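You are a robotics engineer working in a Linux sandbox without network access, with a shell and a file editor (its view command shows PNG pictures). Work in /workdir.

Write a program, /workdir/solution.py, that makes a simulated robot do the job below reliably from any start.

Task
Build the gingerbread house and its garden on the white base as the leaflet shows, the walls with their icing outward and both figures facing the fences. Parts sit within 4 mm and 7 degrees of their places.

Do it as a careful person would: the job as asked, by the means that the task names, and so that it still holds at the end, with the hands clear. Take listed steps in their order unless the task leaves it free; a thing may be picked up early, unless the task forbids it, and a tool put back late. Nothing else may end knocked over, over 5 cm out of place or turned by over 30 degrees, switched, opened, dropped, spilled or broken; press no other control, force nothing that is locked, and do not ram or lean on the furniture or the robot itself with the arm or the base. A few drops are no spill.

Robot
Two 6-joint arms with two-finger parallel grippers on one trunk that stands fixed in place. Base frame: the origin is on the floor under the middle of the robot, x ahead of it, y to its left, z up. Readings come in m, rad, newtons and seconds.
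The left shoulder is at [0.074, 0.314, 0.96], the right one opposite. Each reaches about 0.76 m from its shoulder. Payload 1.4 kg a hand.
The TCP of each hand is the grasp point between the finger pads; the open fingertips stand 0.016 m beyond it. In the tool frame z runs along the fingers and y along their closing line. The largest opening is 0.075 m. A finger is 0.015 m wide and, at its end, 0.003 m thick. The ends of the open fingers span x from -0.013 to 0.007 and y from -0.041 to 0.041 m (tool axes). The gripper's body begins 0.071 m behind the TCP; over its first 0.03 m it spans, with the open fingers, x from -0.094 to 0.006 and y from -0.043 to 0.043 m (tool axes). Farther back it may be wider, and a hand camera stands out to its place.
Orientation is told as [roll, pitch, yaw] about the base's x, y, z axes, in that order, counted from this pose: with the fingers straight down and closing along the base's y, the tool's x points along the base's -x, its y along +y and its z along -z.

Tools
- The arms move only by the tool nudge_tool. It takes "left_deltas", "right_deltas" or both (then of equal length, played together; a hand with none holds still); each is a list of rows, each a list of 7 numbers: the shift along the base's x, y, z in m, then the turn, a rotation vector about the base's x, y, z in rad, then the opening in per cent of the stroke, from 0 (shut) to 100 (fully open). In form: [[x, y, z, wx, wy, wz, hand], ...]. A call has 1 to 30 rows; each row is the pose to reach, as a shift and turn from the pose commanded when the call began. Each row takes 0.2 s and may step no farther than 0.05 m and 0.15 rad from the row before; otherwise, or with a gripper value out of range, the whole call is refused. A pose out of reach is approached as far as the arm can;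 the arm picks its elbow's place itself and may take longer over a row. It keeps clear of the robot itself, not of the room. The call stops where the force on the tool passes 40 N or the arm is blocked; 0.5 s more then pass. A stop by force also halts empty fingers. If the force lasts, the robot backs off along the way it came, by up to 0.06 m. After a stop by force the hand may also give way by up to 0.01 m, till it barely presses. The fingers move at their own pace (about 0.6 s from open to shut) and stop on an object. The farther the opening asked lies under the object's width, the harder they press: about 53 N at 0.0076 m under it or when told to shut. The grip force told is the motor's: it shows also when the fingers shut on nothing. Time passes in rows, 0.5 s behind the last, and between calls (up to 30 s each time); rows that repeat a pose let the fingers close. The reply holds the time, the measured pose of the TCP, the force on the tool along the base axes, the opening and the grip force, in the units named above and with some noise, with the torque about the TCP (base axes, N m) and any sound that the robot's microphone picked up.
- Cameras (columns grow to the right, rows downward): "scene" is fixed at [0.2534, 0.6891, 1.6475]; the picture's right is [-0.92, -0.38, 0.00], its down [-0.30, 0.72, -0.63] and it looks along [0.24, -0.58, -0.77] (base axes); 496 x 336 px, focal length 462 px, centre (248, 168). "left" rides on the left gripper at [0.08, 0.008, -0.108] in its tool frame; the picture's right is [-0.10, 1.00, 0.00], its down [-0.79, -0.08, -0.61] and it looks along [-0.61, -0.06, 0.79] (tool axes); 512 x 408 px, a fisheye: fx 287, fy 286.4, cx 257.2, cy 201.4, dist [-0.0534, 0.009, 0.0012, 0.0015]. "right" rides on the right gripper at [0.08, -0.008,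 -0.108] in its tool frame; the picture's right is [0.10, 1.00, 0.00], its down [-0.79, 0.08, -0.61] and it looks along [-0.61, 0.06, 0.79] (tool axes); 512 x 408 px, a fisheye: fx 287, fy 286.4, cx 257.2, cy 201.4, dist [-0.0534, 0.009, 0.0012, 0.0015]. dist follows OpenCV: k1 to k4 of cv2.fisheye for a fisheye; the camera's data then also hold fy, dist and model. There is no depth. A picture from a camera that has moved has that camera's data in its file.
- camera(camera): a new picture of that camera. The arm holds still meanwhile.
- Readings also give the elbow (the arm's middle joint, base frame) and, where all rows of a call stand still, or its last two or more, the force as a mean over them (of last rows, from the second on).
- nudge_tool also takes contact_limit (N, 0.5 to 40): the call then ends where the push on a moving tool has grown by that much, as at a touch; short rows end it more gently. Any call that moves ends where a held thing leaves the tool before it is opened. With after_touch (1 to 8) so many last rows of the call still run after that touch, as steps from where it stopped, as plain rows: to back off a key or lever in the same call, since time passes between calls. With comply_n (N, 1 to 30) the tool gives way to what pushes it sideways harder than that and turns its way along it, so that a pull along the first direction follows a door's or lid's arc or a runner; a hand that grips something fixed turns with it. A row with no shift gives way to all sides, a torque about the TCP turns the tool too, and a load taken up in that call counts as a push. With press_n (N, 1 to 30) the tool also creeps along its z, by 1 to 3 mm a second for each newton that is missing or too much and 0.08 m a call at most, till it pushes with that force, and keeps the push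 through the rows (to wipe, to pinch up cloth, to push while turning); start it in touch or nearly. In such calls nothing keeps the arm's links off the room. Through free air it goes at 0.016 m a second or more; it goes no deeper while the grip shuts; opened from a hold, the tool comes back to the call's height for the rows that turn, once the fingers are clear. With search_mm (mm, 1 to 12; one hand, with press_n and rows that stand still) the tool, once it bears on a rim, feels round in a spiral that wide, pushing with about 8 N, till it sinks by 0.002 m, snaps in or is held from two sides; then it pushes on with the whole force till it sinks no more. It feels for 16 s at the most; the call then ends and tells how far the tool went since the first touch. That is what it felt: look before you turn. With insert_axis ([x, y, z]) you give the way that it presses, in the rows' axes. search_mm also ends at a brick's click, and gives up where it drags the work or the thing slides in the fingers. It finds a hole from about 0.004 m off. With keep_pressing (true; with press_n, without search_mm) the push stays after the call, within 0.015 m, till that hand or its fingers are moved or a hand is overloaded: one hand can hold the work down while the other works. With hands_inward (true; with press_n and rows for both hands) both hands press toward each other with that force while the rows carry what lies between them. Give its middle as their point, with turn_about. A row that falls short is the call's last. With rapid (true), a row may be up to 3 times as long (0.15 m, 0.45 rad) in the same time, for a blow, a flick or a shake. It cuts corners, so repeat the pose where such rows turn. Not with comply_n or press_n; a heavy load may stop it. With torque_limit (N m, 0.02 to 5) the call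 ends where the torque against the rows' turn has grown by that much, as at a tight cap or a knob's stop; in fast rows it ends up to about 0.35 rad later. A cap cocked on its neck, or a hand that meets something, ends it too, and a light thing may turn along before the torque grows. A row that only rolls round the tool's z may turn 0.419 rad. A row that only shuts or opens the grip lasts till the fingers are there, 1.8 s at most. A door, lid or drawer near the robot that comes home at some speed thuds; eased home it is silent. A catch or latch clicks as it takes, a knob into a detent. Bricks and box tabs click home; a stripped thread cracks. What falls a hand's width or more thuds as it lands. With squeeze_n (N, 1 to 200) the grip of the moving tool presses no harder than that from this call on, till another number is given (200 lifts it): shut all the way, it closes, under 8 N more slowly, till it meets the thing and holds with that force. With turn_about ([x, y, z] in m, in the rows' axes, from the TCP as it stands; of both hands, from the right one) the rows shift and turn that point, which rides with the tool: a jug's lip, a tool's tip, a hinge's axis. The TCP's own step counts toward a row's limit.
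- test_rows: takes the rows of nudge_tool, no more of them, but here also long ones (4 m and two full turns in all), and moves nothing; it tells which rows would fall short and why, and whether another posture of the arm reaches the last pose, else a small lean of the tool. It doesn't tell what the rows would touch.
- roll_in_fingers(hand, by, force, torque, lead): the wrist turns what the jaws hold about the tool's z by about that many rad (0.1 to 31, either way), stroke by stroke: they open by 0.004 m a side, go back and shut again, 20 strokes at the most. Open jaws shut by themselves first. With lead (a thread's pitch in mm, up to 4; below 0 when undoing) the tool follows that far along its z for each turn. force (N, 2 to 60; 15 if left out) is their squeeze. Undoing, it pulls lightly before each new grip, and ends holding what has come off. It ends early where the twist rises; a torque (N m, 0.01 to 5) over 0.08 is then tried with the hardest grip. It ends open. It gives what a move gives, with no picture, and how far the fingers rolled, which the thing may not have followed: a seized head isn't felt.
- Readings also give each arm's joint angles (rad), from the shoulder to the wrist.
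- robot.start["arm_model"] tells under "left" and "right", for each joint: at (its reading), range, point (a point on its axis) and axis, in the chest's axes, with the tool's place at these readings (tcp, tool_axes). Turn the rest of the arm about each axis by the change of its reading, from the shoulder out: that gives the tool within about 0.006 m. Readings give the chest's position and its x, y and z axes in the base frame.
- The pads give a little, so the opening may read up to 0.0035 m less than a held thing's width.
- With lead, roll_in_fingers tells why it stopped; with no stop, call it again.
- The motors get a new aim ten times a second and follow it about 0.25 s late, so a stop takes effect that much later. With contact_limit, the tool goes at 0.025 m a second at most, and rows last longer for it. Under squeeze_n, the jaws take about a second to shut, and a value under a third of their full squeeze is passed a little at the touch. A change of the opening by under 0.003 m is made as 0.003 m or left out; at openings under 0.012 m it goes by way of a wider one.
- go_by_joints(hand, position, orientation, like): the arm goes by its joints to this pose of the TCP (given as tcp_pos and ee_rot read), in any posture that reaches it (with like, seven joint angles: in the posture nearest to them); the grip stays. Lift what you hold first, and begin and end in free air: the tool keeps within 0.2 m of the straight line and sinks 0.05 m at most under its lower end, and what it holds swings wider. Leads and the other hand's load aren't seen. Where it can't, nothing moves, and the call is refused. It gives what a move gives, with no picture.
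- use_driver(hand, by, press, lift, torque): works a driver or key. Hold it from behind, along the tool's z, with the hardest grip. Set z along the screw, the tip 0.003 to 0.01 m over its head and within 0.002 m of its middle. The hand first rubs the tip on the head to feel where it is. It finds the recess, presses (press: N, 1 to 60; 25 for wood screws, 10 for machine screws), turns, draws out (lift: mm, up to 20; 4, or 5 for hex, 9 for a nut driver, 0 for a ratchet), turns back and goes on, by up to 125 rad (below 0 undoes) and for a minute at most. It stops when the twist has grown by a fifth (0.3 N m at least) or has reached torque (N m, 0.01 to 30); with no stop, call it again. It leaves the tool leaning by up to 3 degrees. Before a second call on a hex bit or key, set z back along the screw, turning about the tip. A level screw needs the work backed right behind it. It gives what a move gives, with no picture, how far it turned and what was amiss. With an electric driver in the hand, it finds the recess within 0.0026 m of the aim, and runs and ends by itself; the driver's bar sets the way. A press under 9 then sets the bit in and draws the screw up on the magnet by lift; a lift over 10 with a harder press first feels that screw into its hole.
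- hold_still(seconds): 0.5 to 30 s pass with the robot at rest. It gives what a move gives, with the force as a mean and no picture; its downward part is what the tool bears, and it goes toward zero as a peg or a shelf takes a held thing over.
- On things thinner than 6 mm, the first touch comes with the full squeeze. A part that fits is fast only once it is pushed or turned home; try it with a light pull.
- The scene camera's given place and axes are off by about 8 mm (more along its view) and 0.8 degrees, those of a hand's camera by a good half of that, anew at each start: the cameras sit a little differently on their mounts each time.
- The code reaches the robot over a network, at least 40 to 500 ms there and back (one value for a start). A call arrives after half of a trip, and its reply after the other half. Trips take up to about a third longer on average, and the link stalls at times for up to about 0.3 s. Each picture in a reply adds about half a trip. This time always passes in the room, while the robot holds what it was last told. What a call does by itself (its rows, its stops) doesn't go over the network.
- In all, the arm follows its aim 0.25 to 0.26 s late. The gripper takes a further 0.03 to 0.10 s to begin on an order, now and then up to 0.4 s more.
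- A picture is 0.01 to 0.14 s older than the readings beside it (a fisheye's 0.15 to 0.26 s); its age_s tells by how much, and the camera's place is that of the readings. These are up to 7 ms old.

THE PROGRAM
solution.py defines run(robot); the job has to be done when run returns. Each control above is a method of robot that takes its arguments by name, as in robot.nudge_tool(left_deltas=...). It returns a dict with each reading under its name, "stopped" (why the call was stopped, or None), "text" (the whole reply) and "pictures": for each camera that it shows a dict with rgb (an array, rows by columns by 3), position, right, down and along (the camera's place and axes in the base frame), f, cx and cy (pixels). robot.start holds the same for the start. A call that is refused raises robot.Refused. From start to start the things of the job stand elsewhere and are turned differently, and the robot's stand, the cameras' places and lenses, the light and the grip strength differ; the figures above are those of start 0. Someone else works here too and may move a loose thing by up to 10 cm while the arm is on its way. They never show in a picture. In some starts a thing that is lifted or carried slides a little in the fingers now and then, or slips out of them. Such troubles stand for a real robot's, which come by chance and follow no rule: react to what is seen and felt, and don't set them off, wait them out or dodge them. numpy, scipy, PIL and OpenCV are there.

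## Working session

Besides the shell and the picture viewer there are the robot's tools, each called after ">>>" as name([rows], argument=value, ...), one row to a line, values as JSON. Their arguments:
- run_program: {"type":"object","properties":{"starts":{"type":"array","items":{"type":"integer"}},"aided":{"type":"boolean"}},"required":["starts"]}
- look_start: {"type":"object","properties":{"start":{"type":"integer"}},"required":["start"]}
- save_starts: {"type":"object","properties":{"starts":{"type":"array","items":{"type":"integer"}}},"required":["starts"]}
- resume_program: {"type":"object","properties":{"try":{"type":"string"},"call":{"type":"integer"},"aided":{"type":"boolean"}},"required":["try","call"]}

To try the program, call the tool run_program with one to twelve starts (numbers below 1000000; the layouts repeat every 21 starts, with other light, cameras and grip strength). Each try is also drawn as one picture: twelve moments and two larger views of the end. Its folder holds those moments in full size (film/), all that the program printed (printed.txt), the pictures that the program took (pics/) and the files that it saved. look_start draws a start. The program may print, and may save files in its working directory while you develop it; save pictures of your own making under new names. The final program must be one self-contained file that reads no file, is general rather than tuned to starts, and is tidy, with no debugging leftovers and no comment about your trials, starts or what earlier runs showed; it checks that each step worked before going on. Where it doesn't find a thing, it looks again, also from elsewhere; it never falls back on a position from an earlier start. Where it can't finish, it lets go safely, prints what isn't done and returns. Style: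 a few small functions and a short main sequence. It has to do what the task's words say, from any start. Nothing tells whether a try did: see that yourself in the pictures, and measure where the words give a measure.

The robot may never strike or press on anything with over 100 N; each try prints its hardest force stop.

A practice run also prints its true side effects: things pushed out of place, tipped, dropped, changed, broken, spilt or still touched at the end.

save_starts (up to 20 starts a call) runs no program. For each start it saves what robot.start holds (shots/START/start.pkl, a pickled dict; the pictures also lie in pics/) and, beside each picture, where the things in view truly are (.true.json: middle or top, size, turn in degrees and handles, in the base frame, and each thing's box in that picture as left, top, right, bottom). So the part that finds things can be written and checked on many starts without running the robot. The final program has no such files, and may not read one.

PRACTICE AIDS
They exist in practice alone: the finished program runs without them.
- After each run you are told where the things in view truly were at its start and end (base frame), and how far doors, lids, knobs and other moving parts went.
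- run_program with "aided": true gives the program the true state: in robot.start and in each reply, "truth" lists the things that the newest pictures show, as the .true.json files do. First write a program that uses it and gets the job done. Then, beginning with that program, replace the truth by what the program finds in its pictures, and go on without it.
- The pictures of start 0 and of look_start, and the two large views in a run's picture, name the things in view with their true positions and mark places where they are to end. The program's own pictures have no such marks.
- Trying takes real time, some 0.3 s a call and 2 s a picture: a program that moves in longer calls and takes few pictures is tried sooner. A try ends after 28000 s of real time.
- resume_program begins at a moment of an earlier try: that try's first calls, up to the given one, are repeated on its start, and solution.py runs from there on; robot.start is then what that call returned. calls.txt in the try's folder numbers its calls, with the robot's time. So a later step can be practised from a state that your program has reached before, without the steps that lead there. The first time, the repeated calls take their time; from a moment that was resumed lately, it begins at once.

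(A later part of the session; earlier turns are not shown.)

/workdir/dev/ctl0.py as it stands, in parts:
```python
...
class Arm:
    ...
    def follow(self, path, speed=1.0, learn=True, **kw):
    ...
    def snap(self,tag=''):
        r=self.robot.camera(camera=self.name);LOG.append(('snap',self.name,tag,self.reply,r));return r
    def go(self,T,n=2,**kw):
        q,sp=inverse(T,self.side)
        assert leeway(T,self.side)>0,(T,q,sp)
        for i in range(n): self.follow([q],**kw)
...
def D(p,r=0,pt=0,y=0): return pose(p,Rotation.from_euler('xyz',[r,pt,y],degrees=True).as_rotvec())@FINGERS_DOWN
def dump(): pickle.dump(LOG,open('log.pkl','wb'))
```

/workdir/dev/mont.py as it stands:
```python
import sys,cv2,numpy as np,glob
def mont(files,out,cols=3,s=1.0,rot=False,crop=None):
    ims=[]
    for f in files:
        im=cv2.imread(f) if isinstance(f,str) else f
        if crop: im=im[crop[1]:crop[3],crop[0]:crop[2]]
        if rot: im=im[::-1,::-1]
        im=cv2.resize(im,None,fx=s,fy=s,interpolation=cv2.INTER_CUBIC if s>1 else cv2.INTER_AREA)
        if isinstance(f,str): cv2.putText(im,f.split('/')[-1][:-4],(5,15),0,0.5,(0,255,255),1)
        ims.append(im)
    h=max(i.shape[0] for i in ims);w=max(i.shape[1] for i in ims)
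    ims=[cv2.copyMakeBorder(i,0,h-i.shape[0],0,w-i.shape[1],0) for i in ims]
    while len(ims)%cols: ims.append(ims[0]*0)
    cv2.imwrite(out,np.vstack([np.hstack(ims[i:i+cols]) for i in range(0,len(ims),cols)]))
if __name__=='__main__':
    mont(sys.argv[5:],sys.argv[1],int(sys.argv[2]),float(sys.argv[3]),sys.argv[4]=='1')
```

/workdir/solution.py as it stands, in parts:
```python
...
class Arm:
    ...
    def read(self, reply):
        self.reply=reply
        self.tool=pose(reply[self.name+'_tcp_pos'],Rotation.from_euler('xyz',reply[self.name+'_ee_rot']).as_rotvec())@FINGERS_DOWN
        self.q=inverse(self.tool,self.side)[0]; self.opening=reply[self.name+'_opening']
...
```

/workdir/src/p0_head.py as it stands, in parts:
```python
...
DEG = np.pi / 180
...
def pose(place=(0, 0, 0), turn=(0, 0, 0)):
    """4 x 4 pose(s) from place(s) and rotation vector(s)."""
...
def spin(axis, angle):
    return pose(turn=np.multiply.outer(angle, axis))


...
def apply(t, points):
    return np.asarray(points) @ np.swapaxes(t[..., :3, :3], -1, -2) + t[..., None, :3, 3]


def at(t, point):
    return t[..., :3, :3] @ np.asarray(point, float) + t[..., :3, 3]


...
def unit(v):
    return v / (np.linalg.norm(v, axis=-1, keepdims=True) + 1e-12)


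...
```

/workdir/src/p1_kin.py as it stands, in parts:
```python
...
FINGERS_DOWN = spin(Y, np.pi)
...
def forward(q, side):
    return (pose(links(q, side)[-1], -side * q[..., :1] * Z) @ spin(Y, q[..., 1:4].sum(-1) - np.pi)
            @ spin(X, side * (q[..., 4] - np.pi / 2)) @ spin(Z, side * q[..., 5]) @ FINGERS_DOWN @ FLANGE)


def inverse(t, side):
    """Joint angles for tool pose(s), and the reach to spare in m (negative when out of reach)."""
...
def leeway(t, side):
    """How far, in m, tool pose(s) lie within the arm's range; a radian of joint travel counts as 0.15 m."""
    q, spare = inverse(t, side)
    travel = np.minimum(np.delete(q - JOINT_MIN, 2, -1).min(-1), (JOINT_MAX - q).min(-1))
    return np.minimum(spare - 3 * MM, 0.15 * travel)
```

View /workdir/tmp/m2.png

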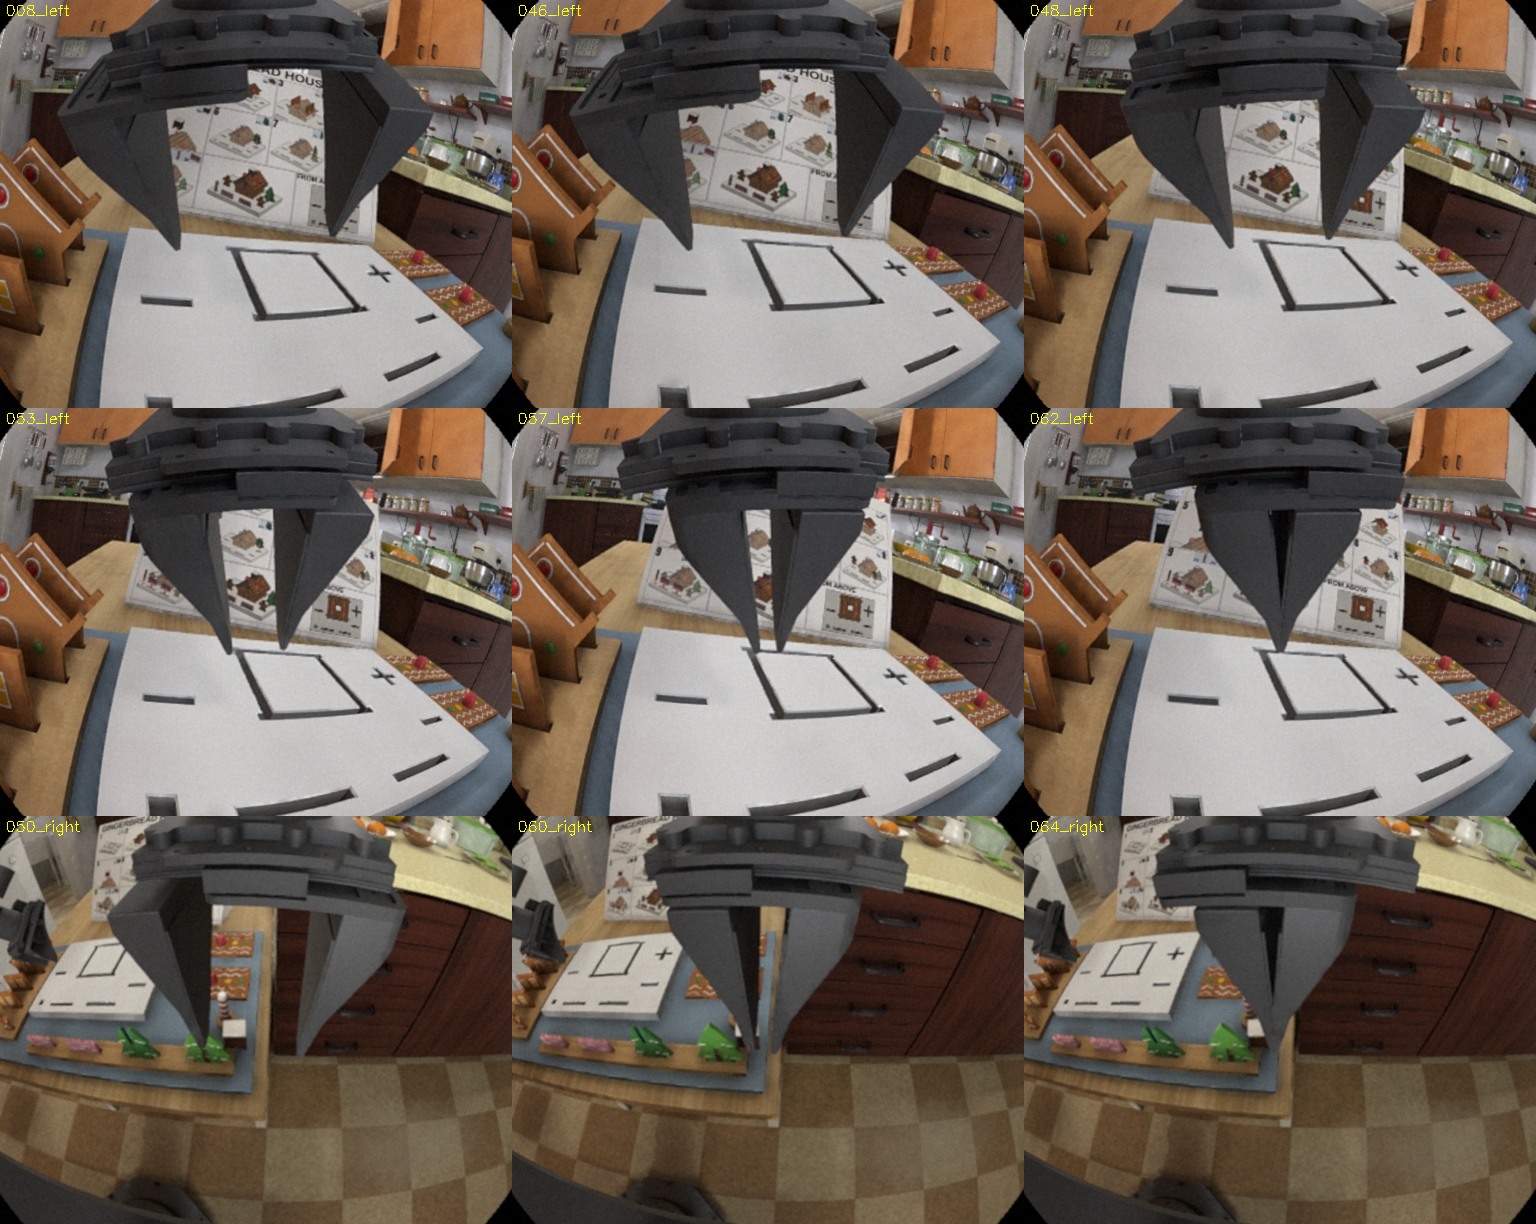

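```bash
cd /workdir && python3 dev/mont.py tmp/m2.png 3 1 1 runs/006_start11/pics/{011_left,018_left,025_left,032_left,042_left,052_right,062_right,069_right,076_right}.png
```

```text
(no output)
```

View /workdir/tmp/m2.png

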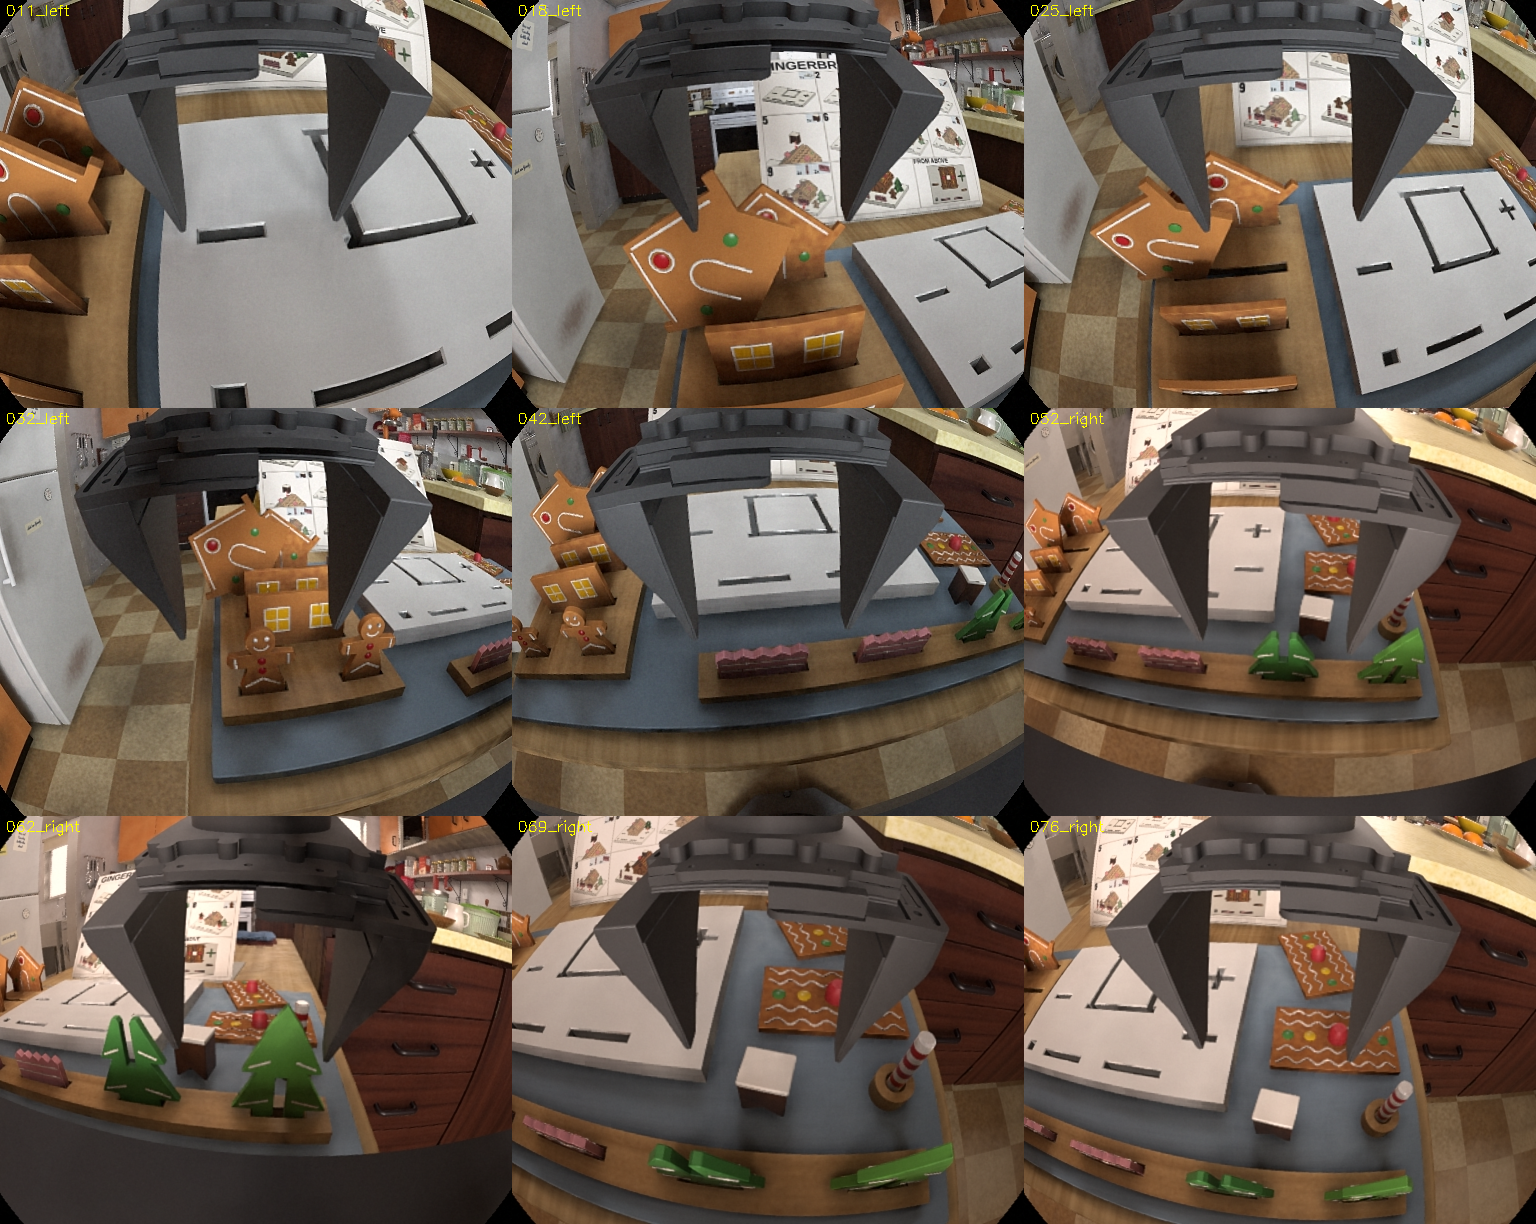

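```bash
cd /workdir && cat src/p0_head.py src/p1_kin.py dev/ctl0.py > solution.py && cat >> solution.py <<'EOF'
PTS=np.array([[x,y,z] for x,y,z in [(0,.04,.016),(0,-.04,.016),(-.09,.06,-.07),(-.09,-.06,-.07),(.01,.07,-.07),(.01,-.07,-.07),(.095,0,-.1),(-.04,0,-.2)]])
def safe(T,o):
    P=apply(T,PTS)
    return (P[...,2].min()>0.885) and (P[...,0].max()<o[0]+0.17) and P[...,0].min()>0.2
def run(robot):
    g=[e for e in robot.start['truth'] if 'gable' in e['name'] or 'fence' in e['name']]
    f=[e['centre'] for e in robot.start['truth'] if 'figure' in e['name']]
    w=[e['centre'] for e in robot.start['truth'] if 'gable' in e['name']]
    o=np.array([np.mean([c[0] for c in w])-0.0475,w[0][1]-0.245,0.774]) if len(w)==2 else None
    print(o)
    rng=np.random.default_rng(1)
    L=Arm(robot,'left');R=Arm(robot,'right')
    for A in (L,R):
        home=A.q.copy()
        A.go(D([0.33,0.3*A.side,1.0]),1)
        n=0
        while n<32:
            p=np.r_[o[:2]+rng.uniform([-0.2,-0.2],[0.12,0.2])+[0,0.08*A.side],rng.uniform(0.9,1.0)]
            T=pose(p)@spin(X,-A.side*rng.uniform(-0.5,1.0))@spin(Y,-rng.uniform(-0.2,0.9))@FINGERS_DOWN@spin(Z,rng.uniform(-2,2))
            if leeway(T,A.side)<0.01: continue
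            c=at(T,[0.08,0,-0.108]);d=T[:3,:3]@unit(np.array([-0.35,0,0.94]))
            if unit(o-c)@d<np.cos(25*DEG): continue
            q=inverse(T,A.side)[0]
            if not all(safe(forward(A.q+(q-A.q)*s,A.side),o) for s in np.linspace(0.1,1,12)): continue
            A.follow([q],speed=1.4);A.snap('cal');n+=1
            if n%4==0:
                q2=q+rng.choice([-1,1],6)*0.015
                if leeway(forward(q2,A.side),A.side)>0: A.follow([q2]);A.snap('near')
        A.go(D([0.33,0.3*A.side,1.04]),1);A.follow([home])
    dump()
EOF
```

```text
(no output)
```

>>> run_program(starts=[14,3], aided=true)

```text
start 14: the program crashed; ended at 6 s after 4 calls; force stops 0; side effects: none; picture: runs/009_start14/film.png
truly, at the start (base frame, m): gingerbread gable middle [0.585, 0.245, 0.807], turned -90.0 degrees; gingerbread wall middle [0.475, 0.245, 0.784], turned -90.0 degrees; gingerbread roof panel middle [0.487, -0.248, 0.764], turned 0.0 degrees; gingerbread figure middle [0.36, 0.287, 0.787], turned -90.0 degrees; wafer fence middle [0.33, 0.055, 0.772], turned -90.0 degrees; gingerbread gable middle [0.53, 0.245, 0.807], turned -90.0 degrees; gingerbread wall middle [0.42, 0.245, 0.784], turned -90.0 degrees; gingerbread roof panel middle [0.615, -0.237, 0.764], turned 2.0 degrees; gingerbread figure middle [0.36, 0.203, 0.787], turned -90.0 degrees; wafer fence middle [0.33, -0.055, 0.772], turned -90.0 degrees; chocolate chimney middle [0.367, -0.185, 0.772], turned -74.0 degrees; forked tree half middle [0.33, -0.165, 0.792], turned -90.0 degrees; pointed tree half middle [0.33, -0.268, 0.799], turned -90.0 degrees; peppermint stick middle [0.4, -0.285, 0.787], turned -90.0 degrees; pastry board middle [0.47, 0.0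, 0.754], turned -90.0 degrees; grooved house base middle [0.51, 0.0, 0.763], turned -90.0 degrees
truly, at the end (base frame, m): gingerbread gable middle [0.585, 0.245, 0.807], turned -90.0 degrees; gingerbread wall middle [0.475, 0.245, 0.784], turned -90.0 degrees; gingerbread roof panel middle [0.487, -0.248, 0.764], turned 0.0 degrees; gingerbread figure middle [0.36, 0.287, 0.787], turned -90.0 degrees; wafer fence middle [0.33, 0.055, 0.772], turned -90.0 degrees; gingerbread gable middle [0.53, 0.245, 0.807], turned -90.0 degrees; gingerbread wall middle [0.42, 0.245, 0.784], turned -90.0 degrees; gingerbread roof panel middle [0.615, -0.237, 0.764], turned 2.0 degrees; gingerbread figure middle [0.36, 0.203, 0.787], turned -90.0 degrees; wafer fence middle [0.33, -0.055, 0.772], turned -90.0 degrees; chocolate chimney middle [0.367, -0.185, 0.772], turned -74.0 degrees; forked tree half middle [0.33, -0.165, 0.792], turned -90.0 degrees; pointed tree half middle [0.33, -0.268, 0.799], turned -90.0 degrees; peppermint stick middle [0.4, -0.285, 0.787], turned -90.0 degrees; pastry board middle [0.47, 0.0, 0.754], turned -90.0 degrees; grooved house base middle [0.51, 0.0, 0.763], turned -90.0 degrees
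[0.5 0.  0.8]
STOP clock: 5.0
left_tcp_pos: [0.4018, 0.1092, 0.9837]
left_ee_rot: [0.234, 0.058, -1.313]
left_wrist_force: [-0.6, 0.4, 0.3]
left_torque: [-0.01, 0.06, 0.04]
left_opening: 0.0749
left_grip_force: 0.1
left_joint angles: [0.67, 0.504, 0.0, 1.206, 1.333, 1.791, -0.661]
left_elbow: [0.176, 0.2079, 1.191]
left hand out of reach, approached as far as the arm can: row 12 (row 12: the arm would meet the other arm; short by 0.011 m and 0.052 rad)
right_tcp_pos: [0.2646, -0.0765, 0.998]
right_ee_rot: [0.004, -0.014, 0.003]
right_wrist_force: [0.4, -0.6, 0.2]
right_torque: [0.0, -0.01, 0.02]
right_opening: 0.0749
right_grip_force: 0.0
right_joint angles: [0.737, 0.23, 0.0, 1.494, 1.405, 1.578, 0.733]
right_elbow: [0.119, -0.246, 1.217]
left joints allow a turn about the tool's z of: [0.0, -2.793]
chest position: [-0.0002, 0.0, 0.9601]
chest axes: [[1.0, 0.0, 0.0], [0.0, 1.0, 0.0], [0.0, 0.0, 1.0]]
Traceback (most recent call last):
  File "solution.py", line 193, in run
    A.follow([q],speed=1.4);A.snap('cal');n+=1
    ~~~~~~~~^^^^^^^^^^^^^^^
  File "solution.py", line 152, in follow
    self.send(np.array(aims),**kw)
    ~~~~~~~~~^^^^^^^^^^^^^^^^^^^^^
  File "solution.py", line 138, in send
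    r=self.robot.nudge_tool(**{self.name+'_deltas':rows.tolist()},**kw)
Refused: row 1 steps farther than a row can; nothing moved

start 3: the program crashed; ended at 6 s after 4 calls; force stops 0; side effects: none; picture: runs/009_start3/film.png
truly, at the start (base frame, m): gingerbread gable middle [0.635, 0.195, 0.807], turned -90.0 degrees; gingerbread wall middle [0.525, 0.195, 0.784], turned -90.0 degrees; gingerbread roof panel middle [0.537, -0.298, 0.764], turned 0.0 degrees; gingerbread figure middle [0.41, 0.237, 0.787], turned -90.0 degrees; wafer fence middle [0.38, 0.005, 0.772], turned -90.0 degrees; gingerbread gable middle [0.58, 0.195, 0.807], turned -90.0 degrees; gingerbread wall middle [0.47, 0.195, 0.784], turned -90.0 degrees; gingerbread roof panel middle [0.647, -0.298, 0.764], turned 0.0 degrees; gingerbread figure middle [0.41, 0.153, 0.787], turned -90.0 degrees; wafer fence middle [0.38, -0.105, 0.772], turned -90.0 degrees; chocolate chimney middle [0.416, -0.354, 0.772], turned -84.0 degrees; forked tree half middle [0.38, -0.215, 0.792], turned -90.0 degrees; pointed tree half middle [0.38, -0.318, 0.799], turned -90.0 degrees; peppermint stick middle [0.45, -0.335, 0.787], turned -90.0 degrees; pastry board middle [0.52, -0.05, 0.754], turned -90.0 degrees; grooved house base middle [0.56, -0.05, 0.763], turned -90.0 degrees
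truly, at the end (base frame, m): gingerbread gable middle [0.635, 0.195, 0.807], turned -90.0 degrees; gingerbread wall middle [0.525, 0.195, 0.784], turned -90.0 degrees; gingerbread roof panel middle [0.537, -0.298, 0.764], turned 0.0 degrees; gingerbread figure middle [0.41, 0.237, 0.787], turned -90.0 degrees; wafer fence middle [0.38, 0.005, 0.772], turned -90.0 degrees; gingerbread gable middle [0.58, 0.195, 0.807], turned -90.0 degrees; gingerbread wall middle [0.47, 0.195, 0.784], turned -90.0 degrees; gingerbread roof panel middle [0.647, -0.298, 0.764], turned 0.0 degrees; gingerbread figure middle [0.41, 0.153, 0.787], turned -90.0 degrees; wafer fence middle [0.38, -0.105, 0.772], turned -90.0 degrees; chocolate chimney middle [0.416, -0.354, 0.772], turned -84.0 degrees; forked tree half middle [0.38, -0.215, 0.792], turned -90.0 degrees; pointed tree half middle [0.38, -0.318, 0.799], turned -90.0 degrees; peppermint stick middle [0.45, -0.335, 0.787], turned -90.0 degrees; pastry board middle [0.52, -0.05, 0.754], turned -90.0 degrees; grooved house base middle [0.56, -0.05, 0.763], turned -90.0 degrees
[ 0.6 -0.   0.8]
STOP clock: 5.1
left_tcp_pos: [0.3855, 0.0976, 0.953]
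left_ee_rot: [0.482, 0.237, -1.21]
left_wrist_force: [-1.8, 2.2, -1.3]
left_torque: [0.01, 0.0, -0.03]
left_opening: 0.075
left_grip_force: 0.1
left_joint angles: [0.822, 0.572, 0.0, 1.326, 1.265, 2.103, -0.44]
left_elbow: [0.171, 0.1812, 1.1821]
left hand out of reach, approached as far as the arm can: row 12 (row 12: the arm would meet the other arm; short by 0.009 m and 0.035 rad)
right_tcp_pos: [0.3065, -0.1326, 0.9756]
right_ee_rot: [0.014, -0.009, 0.005]
right_wrist_force: [0.5, 0.1, 0.3]
right_torque: [0.03, -0.01, 0.0]
right_opening: 0.075
right_grip_force: 0.0
right_joint angles: [0.52, 0.229, 0.0, 1.585, 1.312, 1.564, 0.515]
right_elbow: [0.129, -0.2601, 1.2171]
left joints allow a turn about the tool's z of: [0.0, 0.0]
chest position: [0.0, 0.0001, 0.9598]
chest axes: [[1.0, 0.0, 0.0], [0.0, 1.0, 0.0], [0.0, 0.0, 1.0]]
Traceback (most recent call last):
  File "solution.py", line 193, in run
    A.follow([q],speed=1.4);A.snap('cal');n+=1
    ~~~~~~~~^^^^^^^^^^^^^^^
  File "solution.py", line 152, in follow
    self.send(np.array(aims),**kw)
    ~~~~~~~~~^^^^^^^^^^^^^^^^^^^^^
  File "solution.py", line 138, in send
    r=self.robot.nudge_tool(**{self.name+'_deltas':rows.tolist()},**kw)
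Refused: row 1 steps farther than a row can; nothing moved
```

```bash
cd /workdir && python3 - <<'EOF'
s=open('solution.py').read()
s=s.replace("""    for A in (L,R):
        home=A.q.copy()
""","""    for A in (L,R): A.go(D([0.25,0.45*A.side,1.0]),1)
    for A in (L,R):
        home=A.q.copy()
""").replace("    print(o)\n","")
open('solution.py','w').write(s)
EOF
python3 - <<'EOF'
import pickle
for i in range(20):
    s=pickle.load(open(f'/workdir/shots/{i}/start.pkl','rb'));print(i,s['left_tcp_pos'],s['right_tcp_pos'],[round(v,2) for v in s['pictures']['scene']['position']])
EOF
```

```text
0 [0.2199, 0.5072, 0.9741] [0.2928, -0.4111, 0.9727] [np.float64(0.25), np.float64(0.69), np.float64(1.65)]
1 [0.3128, 0.1182, 0.9762] [0.3459, -0.196, 0.9757] [np.float64(0.23), np.float64(0.6), np.float64(1.4)]
2 [0.3075, 0.1289, 0.9756] [0.2841, -0.1748, 1.0096] [np.float64(0.38), np.float64(-0.85), np.float64(1.41)]
3 [0.3398, 0.2006, 0.9759] [0.3064, -0.1325, 0.9756] [np.float64(-0.29), np.float64(-0.7), np.float64(2.24)]
4 [0.2848, 0.1745, 1.0275] [0.2725, -0.4533, 0.9732] [np.float64(-0.12), np.float64(0.93), np.float64(2.07)]
5 [0.3186, 0.2333, 1.0302] [0.2845, -0.4343, 1.0125] [np.float64(0.07), np.float64(0.86), np.float64(1.65)]
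6 [0.3116, 0.1204, 0.9762] [0.2585, -0.0947, 1.0006] [np.float64(0.2), np.float64(0.99), np.float64(1.59)]
7 [0.3111, 0.1299, 0.9769] [0.3025, -0.138, 0.9753] [np.float64(-0.03), np.float64(-0.98), np.float64(1.65)]
8 [0.234, 0.4937, 0.9723] [0.3154, -0.1072, 0.976] [np.float64(0.04), np.float64(-1.17), np.float64(1.97)]
9 [0.268, 0.4534, 0.9734] [0.256, -0.4735, 1.0236] [np.float64(0.37), np.float64(-0.58), np.float64(1.72)]
10 [0.2525, 0.4723, 0.9738] [0.314, -0.112, 0.9755] [np.float64(0.32), np.float64(-0.89), np.float64(1.81)]
11 [0.304, 0.2554, 0.9746] [0.2692, -0.0684, 1.0234] [np.float64(0.19), np.float64(1.01), np.float64(1.62)]
12 [0.2551, 0.4743, 0.9735] [0.3127, -0.1138, 0.9761] [np.float64(0.57), np.float64(0.86), np.float64(1.46)]
13 [0.3087, 0.2479, 0.9744] [0.2941, -0.4118, 0.9719] [np.float64(0.49), np.float64(1.12), np.float64(1.6)]
14 [0.2907, 0.1639, 1.023] [0.2644, -0.0765, 0.998] [np.float64(-0.57), np.float64(-0.57), np.float64(2.12)]
15 [0.2673, 0.2904, 0.9737] [0.3095, -0.3744, 0.9715] [np.float64(0.03), np.float64(1.04), np.float64(1.56)]
16 [0.3301, 0.2162, 0.975] [0.2853, -0.4311, 0.9735] [np.float64(0.41), np.float64(-0.68), np.float64(1.57)]
17 [0.2359, 0.491, 1.0281] [0.3168, -0.1009, 0.976] [np.float64(0.34), np.float64(0.97), np.float64(1.21)]
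18 [0.2518, 0.4758, 0.9727] [0.2654, -0.0747, 0.975] [np.float64(0.15), np.float64(-0.71), np.float64(1.41)]
19 [0.2705, 0.4505, 1.0124] [0.2959, -0.1546, 0.9747] [np.float64(-0.01), np.float64(-1.43), np.float64(1.74)]
```

>>> run_program(starts=[14,3], aided=true)

```text
start 14: the program crashed; ended at 16 s after 8 calls; force stops 0; side effects: none; picture: runs/010_start14/film.png
truly, at the start (base frame, m): gingerbread gable middle [0.585, 0.245, 0.807], turned -90.0 degrees; gingerbread wall middle [0.475, 0.245, 0.784], turned -90.0 degrees; gingerbread roof panel middle [0.487, -0.248, 0.764], turned 0.0 degrees; gingerbread figure middle [0.36, 0.287, 0.787], turned -90.0 degrees; wafer fence middle [0.33, 0.055, 0.772], turned -90.0 degrees; gingerbread gable middle [0.53, 0.245, 0.807], turned -90.0 degrees; gingerbread wall middle [0.42, 0.245, 0.784], turned -90.0 degrees; gingerbread roof panel middle [0.615, -0.237, 0.764], turned 2.0 degrees; gingerbread figure middle [0.36, 0.203, 0.787], turned -90.0 degrees; wafer fence middle [0.33, -0.055, 0.772], turned -90.0 degrees; chocolate chimney middle [0.367, -0.185, 0.772], turned -74.0 degrees; forked tree half middle [0.33, -0.165, 0.792], turned -90.0 degrees; pointed tree half middle [0.33, -0.268, 0.799], turned -90.0 degrees; peppermint stick middle [0.4, -0.285, 0.787], turned -90.0 degrees; pastry board middle [0.47, 0.0, 0.754], turned -90.0 degrees; grooved house base middle [0.51, 0.0, 0.763], turned -90.0 degrees
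truly, at the end (base frame, m): gingerbread gable middle [0.585, 0.245, 0.807], turned -90.0 degrees; gingerbread wall middle [0.475, 0.245, 0.784], turned -90.0 degrees; gingerbread roof panel middle [0.487, -0.248, 0.764], turned 0.0 degrees; gingerbread figure middle [0.36, 0.287, 0.787], turned -90.0 degrees; wafer fence middle [0.33, 0.055, 0.772], turned -90.0 degrees; gingerbread gable middle [0.53, 0.245, 0.807], turned -90.0 degrees; gingerbread wall middle [0.42, 0.245, 0.784], turned -90.0 degrees; gingerbread roof panel middle [0.615, -0.237, 0.764], turned 2.0 degrees; gingerbread figure middle [0.36, 0.203, 0.787], turned -90.0 degrees; wafer fence middle [0.33, -0.055, 0.772], turned -90.0 degrees; chocolate chimney middle [0.367, -0.185, 0.772], turned -74.0 degrees; forked tree half middle [0.33, -0.165, 0.792], turned -90.0 degrees; pointed tree half middle [0.33, -0.268, 0.799], turned -90.0 degrees; peppermint stick middle [0.4, -0.285, 0.787], turned -90.0 degrees; pastry board middle [0.47, 0.0, 0.754], turned -90.0 degrees; grooved house base middle [0.51, 0.0, 0.763], turned -90.0 degrees
Traceback (most recent call last):
  File "solution.py", line 193, in run
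    A.follow([q],speed=1.4);A.snap('cal');n+=1
    ~~~~~~~~^^^^^^^^^^^^^^^
  File "solution.py", line 152, in follow
    self.send(np.array(aims),**kw)
    ~~~~~~~~~^^^^^^^^^^^^^^^^^^^^^
  File "solution.py", line 138, in send
    r=self.robot.nudge_tool(**{self.name+'_deltas':rows.tolist()},**kw)
Refused: row 1 steps farther than a row can; nothing moved

start 3: the program crashed; ended at 33 s after 18 calls; force stops 0; side effects: none; picture: runs/010_start3/film.png
truly, at the start (base frame, m): gingerbread gable middle [0.635, 0.195, 0.807], turned -90.0 degrees; gingerbread wall middle [0.525, 0.195, 0.784], turned -90.0 degrees; gingerbread roof panel middle [0.537, -0.298, 0.764], turned 0.0 degrees; gingerbread figure middle [0.41, 0.237, 0.787], turned -90.0 degrees; wafer fence middle [0.38, 0.005, 0.772], turned -90.0 degrees; gingerbread gable middle [0.58, 0.195, 0.807], turned -90.0 degrees; gingerbread wall middle [0.47, 0.195, 0.784], turned -90.0 degrees; gingerbread roof panel middle [0.647, -0.298, 0.764], turned 0.0 degrees; gingerbread figure middle [0.41, 0.153, 0.787], turned -90.0 degrees; wafer fence middle [0.38, -0.105, 0.772], turned -90.0 degrees; chocolate chimney middle [0.416, -0.354, 0.772], turned -84.0 degrees; forked tree half middle [0.38, -0.215, 0.792], turned -90.0 degrees; pointed tree half middle [0.38, -0.318, 0.799], turned -90.0 degrees; peppermint stick middle [0.45, -0.335, 0.787], turned -90.0 degrees; pastry board middle [0.52, -0.05, 0.754], turned -90.0 degrees; grooved house base middle [0.56, -0.05, 0.763], turned -90.0 degrees
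truly, at the end (base frame, m): gingerbread gable middle [0.635, 0.195, 0.807], turned -90.0 degrees; gingerbread wall middle [0.525, 0.195, 0.784], turned -90.0 degrees; gingerbread roof panel middle [0.537, -0.298, 0.764], turned 0.0 degrees; gingerbread figure middle [0.41, 0.237, 0.787], turned -90.0 degrees; wafer fence middle [0.38, 0.005, 0.772], turned -90.0 degrees; gingerbread gable middle [0.58, 0.195, 0.807], turned -90.0 degrees; gingerbread wall middle [0.47, 0.195, 0.784], turned -90.0 degrees; gingerbread roof panel middle [0.647, -0.298, 0.764], turned 0.0 degrees; gingerbread figure middle [0.41, 0.153, 0.787], turned -90.0 degrees; wafer fence middle [0.38, -0.105, 0.772], turned -90.0 degrees; chocolate chimney middle [0.416, -0.354, 0.772], turned -84.0 degrees; forked tree half middle [0.38, -0.215, 0.792], turned -90.0 degrees; pointed tree half middle [0.38, -0.318, 0.799], turned -90.0 degrees; peppermint stick middle [0.45, -0.335, 0.787], turned -90.0 degrees; pastry board middle [0.52, -0.05, 0.754], turned -90.0 degrees; grooved house base middle [0.56, -0.05, 0.763], turned -90.0 degrees
Traceback (most recent call last):
  File "solution.py", line 193, in run
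    A.follow([q],speed=1.4);A.snap('cal');n+=1
    ~~~~~~~~^^^^^^^^^^^^^^^
  File "solution.py", line 152, in follow
    self.send(np.array(aims),**kw)
    ~~~~~~~~~^^^^^^^^^^^^^^^^^^^^^
  File "solution.py", line 138, in send
    r=self.robot.nudge_tool(**{self.name+'_deltas':rows.tolist()},**kw)
Refused: row 1 steps farther than a row can; nothing moved
```

```bash
cd /workdir && cat > dev/base.py <<'EOF'
import sys,pickle
for f in ('p0_head','p1_kin'): exec(open(f'/workdir/src/{f}.py').read())
np.set_printoptions(precision=1,suppress=True,linewidth=200)
def toolof(r,n): return pose(r[n+'_tcp_pos'],Rotation.from_euler('xyz',r[n+'_ee_rot']).as_rotvec())@FINGERS_DOWN
EOF
python3 - <<'EOF'
exec(open('/workdir/dev/base.py').read())
log=pickle.load(open('runs/008_start3/log.pkl','rb'))
prev=None
for e in log[:42]:
    if e[0]!='send' or e[1]!='left': continue
    q=inverse(toolof(e[3],'left'),1)[0];a=e[2][-1]
    if prev is not None: print(len(e[2]),'da',(a-prev[1])*1e3,'dq',(q-prev[0])*1e3,'lead',(a-q)*1e3)
    prev=q,a
print(e[3]['text'])
EOF
```

```text
10 da [ -40.6  672.2 -452.2 -512.8 -276.2  -88.3] dq [ -31.4  639.3 -430.9 -519.  -257.1  -81.2] lead [ -5.4  20.7 -13.6  -4.9 -13.1  -3.5]
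1 da [ 0.6  1.1 -0.6 23.6 -1.2 17.4] dq [-1.  -1.7  2.7  4.7 -4.6  9.4] lead [ -3.9  23.5 -16.9  14.   -9.8   4.6]
1 da [ 10.5   0.    0.    0.8  19.6 -14.8] dq [ 5.7  8.4 -9.9 12.8  9.7 -7.2] lead [ 1.  15.1 -7.   2.1  0.1 -3. ]
1 da [-11.    1.1  51.6 -55.5 -19.1  13.6] dq [ -5.4  -1.3  44.8 -47.9  -9.3   7.3] lead [-4.7 17.5 -0.2 -5.6 -9.7  3.3]
1 da [  1.1   2.4 -20.7  17.5   0.9 -11.9] dq [ -0.8   7.  -17.1  14.5  -2.8  -5.7] lead [-2.8 12.9 -3.8 -2.6 -6.  -2.9]
1 da [  8.1 -33.2  16.5 -16.1  14.8  10.7] dq [  4.4  -1.5  -1.1 -11.5   5.2   7.3] lead [  0.9 -18.8  13.8  -7.1   3.6   0.5]
1 da [-16.7  37.6  -1.9  -3.6 -19.9 -16.1] dq [ -7.3   1.9   6.5  -3.   -8.5 -11.6] lead [-8.5 16.9  5.4 -7.7 -7.8 -4.1]
1 da [-1.2  0.  -0.7  0.  14.8  0.5] dq [-4.6  3.7 -1.3  0.8  4.8 -0.5] lead [-5.1 13.1  5.9 -8.6  2.2 -3.1]
1 da [  9.  -31.3   0.4   0.  -13.8   1. ] dq [ 5.2 -1.7  7.2 -9.  -2.3  0.6] lead [ -1.3 -16.5  -0.9   0.4  -9.3  -2.8]
1 da [ 41.5 -54.6  86.  -34.3  37.7  41.6] dq [ 38.2 -49.   81.4 -30.4  23.2  32.4] lead [  2.  -22.1   3.6  -3.5   5.1   6.5]
1 da [  0.4  -2.5 -13.5  11.5   0.6   1.3] dq [ 1.  -2.1 -6.   8.   0.6  0.9] lead [  1.4 -22.5  -4.    0.    5.2   6.9]
1 da [-0.   0.  12.7 -9.9  0.   0. ] dq [-0.2 -2.5  2.3 -3.7 -0.5  0.8] lead [  1.5 -20.    6.4  -6.2   5.6   6.1]
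1 da [-38.9  68.7 -59.8  23.2 -31.7 -34.8] dq [-34.7  31.3 -48.1  12.7 -21.6 -27.9] lead [-2.7 17.4 -5.4  4.3 -4.5 -0.7]
1 da [ 7.3  1.1  0.8  0.7 13.5  8.9] dq [ 3.1  0.9 -1.2  1.1  7.9  3.7] lead [ 1.5 17.7 -3.3  4.   1.1  4.5]
1 da [  0.1   0.   10.3   0.  -11.6  -0.1] dq [ 1.3  5.5 -0.2  3.5 -3.1  0.1] lead [ 0.3 12.2  7.2  0.5 -7.4  4.4]
1 da [ -8.    7.5 -34.2  14.6  -1.1  -8.9] dq [ -4.2   7.4 -17.6  12.4   0.1   0.3] lead [-3.4 12.3 -9.3  2.7 -8.5 -4.9]
1 da [  6.1 -32.6  -1.4  -0.5   0.    0. ] dq [ 4.1 -1.9 -1.  -0.9  0.7 -0.9] lead [ -1.5 -18.3  -9.7   3.1  -9.2  -4. ]
1 da [-5.6  0.   0.   0.3  0.   0. ] dq [-4.3 -0.6  0.9 -1.8 -0.6 -2.4] lead [ -2.8 -17.7 -10.6   5.2  -8.6  -1.6]
1 da [-38.6  32.5   3.7  -1.1 -22.5 -32.2] dq [-35.1   3.7  -5.2   4.2 -19.  -27.2] lead [ -6.2  11.1  -1.7  -0.1 -12.1  -6.5]
1 da [ -1.  -31.8  12.2  -9.   -1.9  -1.4] dq [ 0.1 -4.1  5.4 -5.3 -2.7 -4.1] lead [ -7.3 -16.6   5.1  -3.8 -11.2  -3.8]
1 da [ 0.  30.8  0.1  9.   0.   0.5] dq [-1.1  3.6  4.   1.   0.4  0.9] lead [ -6.3  10.5   1.1   4.2 -11.6  -4.2]
1 da [ 40.5  11.1 -43.6  16.4  32.6  37.6] dq [ 31.1   4.3 -24.4  14.9  14.6  29.2] lead [  3.1  17.3 -18.    5.8   6.5   4.2]
1 da [ 1.1  2.2 -4.3  1.1  1.4 -0.4] dq [ 1.7  1.6 -6.2  1.5  1.2  0.7] lead [  2.5  17.9 -16.1   5.4   6.8   3.1]
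1 da [ 0.   0.  -1.8  0.   0.  -1. ] dq [-0.5  1.4 -4.7 -1.7 -2.5 -1.3] lead [  3.   16.5 -13.2   7.1   9.3   3.4]
1 da [ -2.   -2.5  32.  -20.2  -1.1  -8.9] dq [ 0.  -1.  14.9 -9.5  1.4 -1. ] lead [ 1.  14.9  3.9 -3.5  6.7 -4.5]
1 da [-0.4  0.  -1.   9.2  0.   0. ] dq [ 0.8  3.5 -3.1  9.9  1.5  1.1] lead [-0.3 11.4  6.  -4.2  5.2 -5.6]
1 da [ -5.6 -31.6   0.6  -8.6   0.    0. ] dq [-4.9 -4.2  4.1 -7.7 -3.7 -4. ] lead [ -1.  -16.    2.6  -5.    8.8  -1.6]
1 da [0. 0. 0. 0. 0. 0.] dq [ 1.1 -0.7  3.  -5.2  2.9  1.8] lead [ -2.1 -15.3  -0.5   0.2   6.   -3.4]
clock: 47.9
left_tcp_pos: [0.5221, 0.0313, 0.8486]
left_ee_rot: [-0.351, -0.525, 0.002]
left_wrist_force: [1.0, -1.1, -0.3]
left_mean force: [2.01, -0.9, -0.31]
left_torque: [-0.05, 0.05, 0.01]
left_opening: 0.045
left_grip_force: 0.0
left_joint angles: [0.464, 0.723, 0.0, 1.464, 0.34, 1.475, 0.401]
left_elbow: [0.2339, 0.2129, 1.158]
right_tcp_pos: [0.2671, -0.4004, 1.0003]
right_ee_rot: [-0.005, 0.0, 0.0]
right_wrist_force: [-0.1, 1.0, 0.4]
right_mean force: [0.5, 0.02, -0.19]
right_torque: [-0.05, -0.03, -0.03]
right_opening: 0.045
right_grip_force: 0.2
right_joint angles: [-0.377, -0.005, 0.0, 1.751, 1.395, 1.576, -0.379]
right_elbow: [0.0769, -0.3068, 1.224]
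right joints allow a turn about the tool's z of: [2.618, -1.745]
chest position: [0.0, 0.0001, 0.9598]
chest axes: [[1.0, 0.0, 0.0], [0.0, 1.0, 0.0], [0.0, 0.0, 1.0]]
```

```bash
cd /workdir && python3 - <<'EOF'
exec(open('/workdir/dev/base.py').read())
log=pickle.load(open('runs/008_start3/log.pkl','rb'))
prev=None
for e in log[:42]:
    if e[0]!='send' or e[1]!='left': continue
    r=e[3];q=np.delete(r['left_joint angles'],2);a=e[2][-1];qi=inverse(toolof(r,'left'),1)[0]
    if prev is not None: print('da',(a-prev[1])*1e3,'dq',(q-prev[0])*1e3,'lead',(a-q)*1e3,'ik-q',(qi-q)*1e3, 'fk-p',(forward(q,1)[:3,3]-r['left_tcp_pos'])*1e3)
    prev=q,a
for e in log[:42]:
    if e[0]=='send': print(e[3]['right_tcp_pos'],e[3]['right_ee_rot'],e[3]['right_joint angles'])
    if e[0]=='snap': break
for e in log:
    if e[0]=='snap': p=e[4]['pictures'][e[1]];print({k:(list(map(float,v)) if hasattr(v,'__len__') and k!='model' else v) for k,v in p.items() if k!='rgb'});break
EOF
```

```text
da [ -40.6  672.2 -452.2 -512.8 -276.2  -88.3] dq [ -32.  639. -431. -518. -258.  -82.] lead [ -5.5  21.  -13.1  -5.2 -12.6  -3.9] ik-q [-0.   0.4  0.4 -0.3  0.5 -0.4] fk-p [ 0.  -0.1  0.3]
da [ 0.6  1.1 -0.6 23.6 -1.2 17.4] dq [-2.  0.  0.  7. -4.  8.] lead [ -2.9  22.1 -13.8  11.4  -9.8   5.6] ik-q [ 1.  -1.4  3.1 -2.6 -0.1  1. ] fk-p [0.5 0.4 0.1]
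da [ 10.5   0.    0.    0.8  19.6 -14.8] dq [ 6.  7. -7. 10.  7. -7.] lead [ 1.6 15.1 -6.8  2.2  2.8 -2.3] ik-q [0.7 0.  0.2 0.2 2.7 0.8] fk-p [ 0.1 -0.1  0.2]
da [-11.    1.1  51.6 -55.5 -19.1  13.6] dq [ -6.   0.  44. -47.  -7.   7.] lead [-3.3 16.2  0.9 -6.3 -9.3  4.3] ik-q [ 1.3 -1.2  1.  -0.7  0.4  1.1] fk-p [ 0.4  0.6 -0.4]
da [  1.1   2.4 -20.7  17.5   0.9 -11.9] dq [  0.   7. -16.  13.  -1.  -3.] lead [-2.2 11.6 -3.8 -1.8 -7.4 -4.6] ik-q [ 0.5 -1.2 -0.   0.7 -1.4 -1.7] fk-p [ 0.3  0.4 -0.6]
da [  8.1 -33.2  16.5 -16.1  14.8  10.7] dq [  6.  -4.   2. -13.   3.   5.] lead [ -0.1 -17.6  10.7  -4.9   4.4   1.1] ik-q [-1.   1.3 -3.1  2.2  0.8  0.6] fk-p [-0.6 -0.4 -0.2]
da [-16.7  37.6  -1.9  -3.6 -19.9 -16.1] dq [ -7.   4.   3.   0.  -7. -10.] lead [-9.8 16.   5.8 -8.5 -8.5 -5. ] ik-q [-1.3 -0.9  0.4 -0.7 -0.7 -0.9] fk-p [-0.4 -0.5 -0.4]
da [-1.2  0.  -0.7  0.  14.8  0.5] dq [-5.  3.  0.  0.  5.  0.] lead [-6.  13.   5.  -8.5  1.3 -4.5] ik-q [-1.  -0.1 -0.9  0.1 -0.9 -1.4] fk-p [-0.4 -0.3 -0.4]
da [  9.  -31.3   0.4   0.  -13.8   1. ] dq [ 5. -2.  5. -8. -3.  0.] lead [ -2.  -16.3   0.5  -0.5  -9.5  -3.6] ik-q [-0.7  0.2  1.4 -0.9 -0.2 -0.8] fk-p [ 0.  -0.5  0.5]
da [ 41.5 -54.6  86.  -34.3  37.7  41.6] dq [ 38. -50.  84. -32.  24.  33.] lead [  1.5 -20.9   2.4  -2.8   4.2   5. ] ik-q [-0.5  1.2 -1.2  0.7 -0.9 -1.4] fk-p [-0.1 -0.1  0.3]
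da [  0.4  -2.5 -13.5  11.5   0.6   1.3] dq [ 0.  0. -7.  9.  0.  0.] lead [  1.9 -23.4  -4.1  -0.3   4.8   6.3] ik-q [ 0.5 -0.9 -0.1 -0.3 -0.3 -0.6] fk-p [-0.   0.4 -0.5]
da [-0.   0.  12.7 -9.9  0.   0. ] dq [ 0. -2.  0. -4. -2.  0.] lead [  1.9 -21.4   8.6  -6.3   6.8   6.3] ik-q [ 0.4 -1.4  2.2 -0.1  1.2  0.2] fk-p [ 0.5 -0.2  0. ]
da [-38.9  68.7 -59.8  23.2 -31.7 -34.8] dq [-35.  30. -47.  13. -22. -26.] lead [-2.  17.3 -4.3  3.9 -2.9 -2.4] ik-q [ 0.7 -0.1  1.1 -0.4  1.6 -1.8] fk-p [ 0.2 -0.1  0.3]
da [ 7.3  1.1  0.8  0.7 13.5  8.9] dq [ 4.  0.  2.  0. 10.  3.] lead [ 1.3 18.4 -5.4  4.7  0.6  3.5] ik-q [-0.2  0.7 -2.1  0.7 -0.5 -1. ] fk-p [-0.4  0.1 -0.3]
da [  0.1   0.   10.3   0.  -11.6  -0.1] dq [ 1.  5.  0.  3. -3.  0.] lead [ 0.4 13.4  4.9  1.7 -8.   3.4] ik-q [ 0.   1.2 -2.3  1.2 -0.6 -1. ] fk-p [-0.2  0.2 -0.1]
da [ -8.    7.5 -34.2  14.6  -1.1  -8.9] dq [ -5.   9. -19.  14.   0.  -2.] lead [ -2.6  11.9 -10.3   2.3  -9.1  -3.5] ik-q [ 0.8 -0.4 -0.9 -0.4 -0.5  1.4] fk-p [-0.1  0.7 -0.6]
da [  6.1 -32.6  -1.4  -0.5   0.    0. ] dq [ 5. -4.  0. -2.  0.  0.] lead [ -1.5 -16.7 -11.7   3.8  -9.1  -3.5] ik-q [-0.   1.6 -2.   0.7  0.1  0.5] fk-p [-0.3  0.1  0.2]
da [-5.6  0.   0.   0.3  0.   0. ] dq [-5.  2. -2. -1.  0. -3.] lead [ -2.1 -18.7  -9.7   5.1  -9.1  -0.5] ik-q [ 0.7 -1.   0.9 -0.1 -0.5  1.1] fk-p [ 0.4  0.4 -0.2]
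da [-38.6  32.5   3.7  -1.1 -22.5 -32.2] dq [-35.   3.  -5.   5. -21. -26.] lead [ -5.7  10.8  -1.   -1.  -10.6  -6.7] ik-q [ 0.6 -0.3  0.7 -0.9  1.5 -0.2] fk-p [0.  0.1 0. ]
da [ -1.  -31.8  12.2  -9.   -1.9  -1.4] dq [ 0. -3.  3. -4. -2. -4.] lead [ -6.7 -18.    8.2  -6.  -10.4  -4.1] ik-q [ 0.6 -1.3  3.1 -2.2  0.7 -0.3] fk-p [0.4 0.  0.2]
da [ 0.  30.8  0.1  9.   0.   0.5] dq [ 0.  2.  7. -1.  0.  0.] lead [ -6.7  10.8   1.3   4.  -10.4  -3.6] ik-q [-0.4  0.3  0.1 -0.2  1.1  0.6] fk-p [-0.2 -0.4  0.2]
da [ 40.5  11.1 -43.6  16.4  32.6  37.6] dq [ 30.   5. -24.  14.  16.  30.] lead [  3.8  16.9 -18.3   6.4   6.2   4. ] ik-q [ 0.7 -0.4 -0.3  0.6 -0.3 -0.2] fk-p [ 0.2  0.4 -0.3]
da [ 1.1  2.2 -4.3  1.1  1.4 -0.4] dq [ 2.  2. -6.  1.  0.  0.] lead [  2.9  17.1 -16.6   6.5   7.6   3.6] ik-q [ 0.4 -0.8 -0.5  1.1  0.8  0.5] fk-p [ 0.   0.1 -0.5]
da [ 0.   0.  -1.8  0.   0.  -1. ] dq [ 0.  1. -7.  0.  0.  0.] lead [  2.9  16.1 -11.4   6.5   7.6   2.6] ik-q [-0.1 -0.4  1.8 -0.6 -1.7 -0.8] fk-p [ 0.4 -0.   0.3]
da [ -2.   -2.5  32.  -20.2  -1.1  -8.9] dq [ 0.  0. 14. -8. -2. -2.] lead [ 0.9 13.6  6.6 -5.7  8.5 -4.3] ik-q [-0.1 -1.4  2.7 -2.2  1.8  0.2] fk-p [-0.  -0.4  0. ]
da [-0.4  0.  -1.   9.2  0.   0. ] dq [0. 2. 2. 7. 4. 0.] lead [ 0.5 11.6  3.6 -3.5  4.5 -4.3] ik-q [ 0.8  0.2 -2.5  0.7 -0.7  1.3] fk-p [-0.3  0.8 -0.7]
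da [ -5.6 -31.6   0.6  -8.6   0.    0. ] dq [-4. -2.  0. -6. -4. -2.] lead [ -1.1 -18.    4.2  -6.1   8.5  -2.3] ik-q [-0.1 -2.   1.6 -1.1 -0.4 -0.7] fk-p [ 0.  -0.  -0.6]
da [0. 0. 0. 0. 0. 0.] dq [ 0. -1.  4. -7.  2.  0.] lead [ -1.1 -17.    0.2   0.9   6.5  -2.3] ik-q [ 1.  -1.7  0.7  0.7  0.5  1.1] fk-p [ 0.4  0.4 -0.6]
[0.2688, -0.4007, 1.0004] [-0.007, -0.002, 0.0] [-0.375, -0.002, 0.0, 1.747, 1.393, 1.576, -0.375]
[0.2688, -0.4007, 1.0003] [-0.007, -0.002, 0.0] [-0.375, -0.002, 0.0, 1.747, 1.393, 1.576, -0.375]
[0.2686, -0.4007, 1.0002] [-0.007, -0.002, 0.0] [-0.377, -0.003, 0.0, 1.747, 1.393, 1.576, -0.375]
[0.2686, -0.4006, 1.0002] [-0.007, -0.002, 0.0] [-0.375, -0.003, 0.0, 1.749, 1.393, 1.576, -0.375]
[0.2685, -0.4006, 1.0002] [-0.007, -0.002, 0.0] [-0.375, -0.003, 0.0, 1.749, 1.393, 1.576, -0.375]
{'position': [0.4029, 0.0719, 0.904], 'right': [0.2571, 0.937, -0.2366], 'down': [0.3852, 0.1252, 0.9143], 'along': [0.8863, -0.3262, -0.3287], 'f': 287.0, 'cx': 257.2, 'cy': 201.4, 'fy': 286.4, 'dist': [-0.0534, 0.009, 0.0012, 0.0015], 'model': 'fisheye', 'age_s': 0.206}
```

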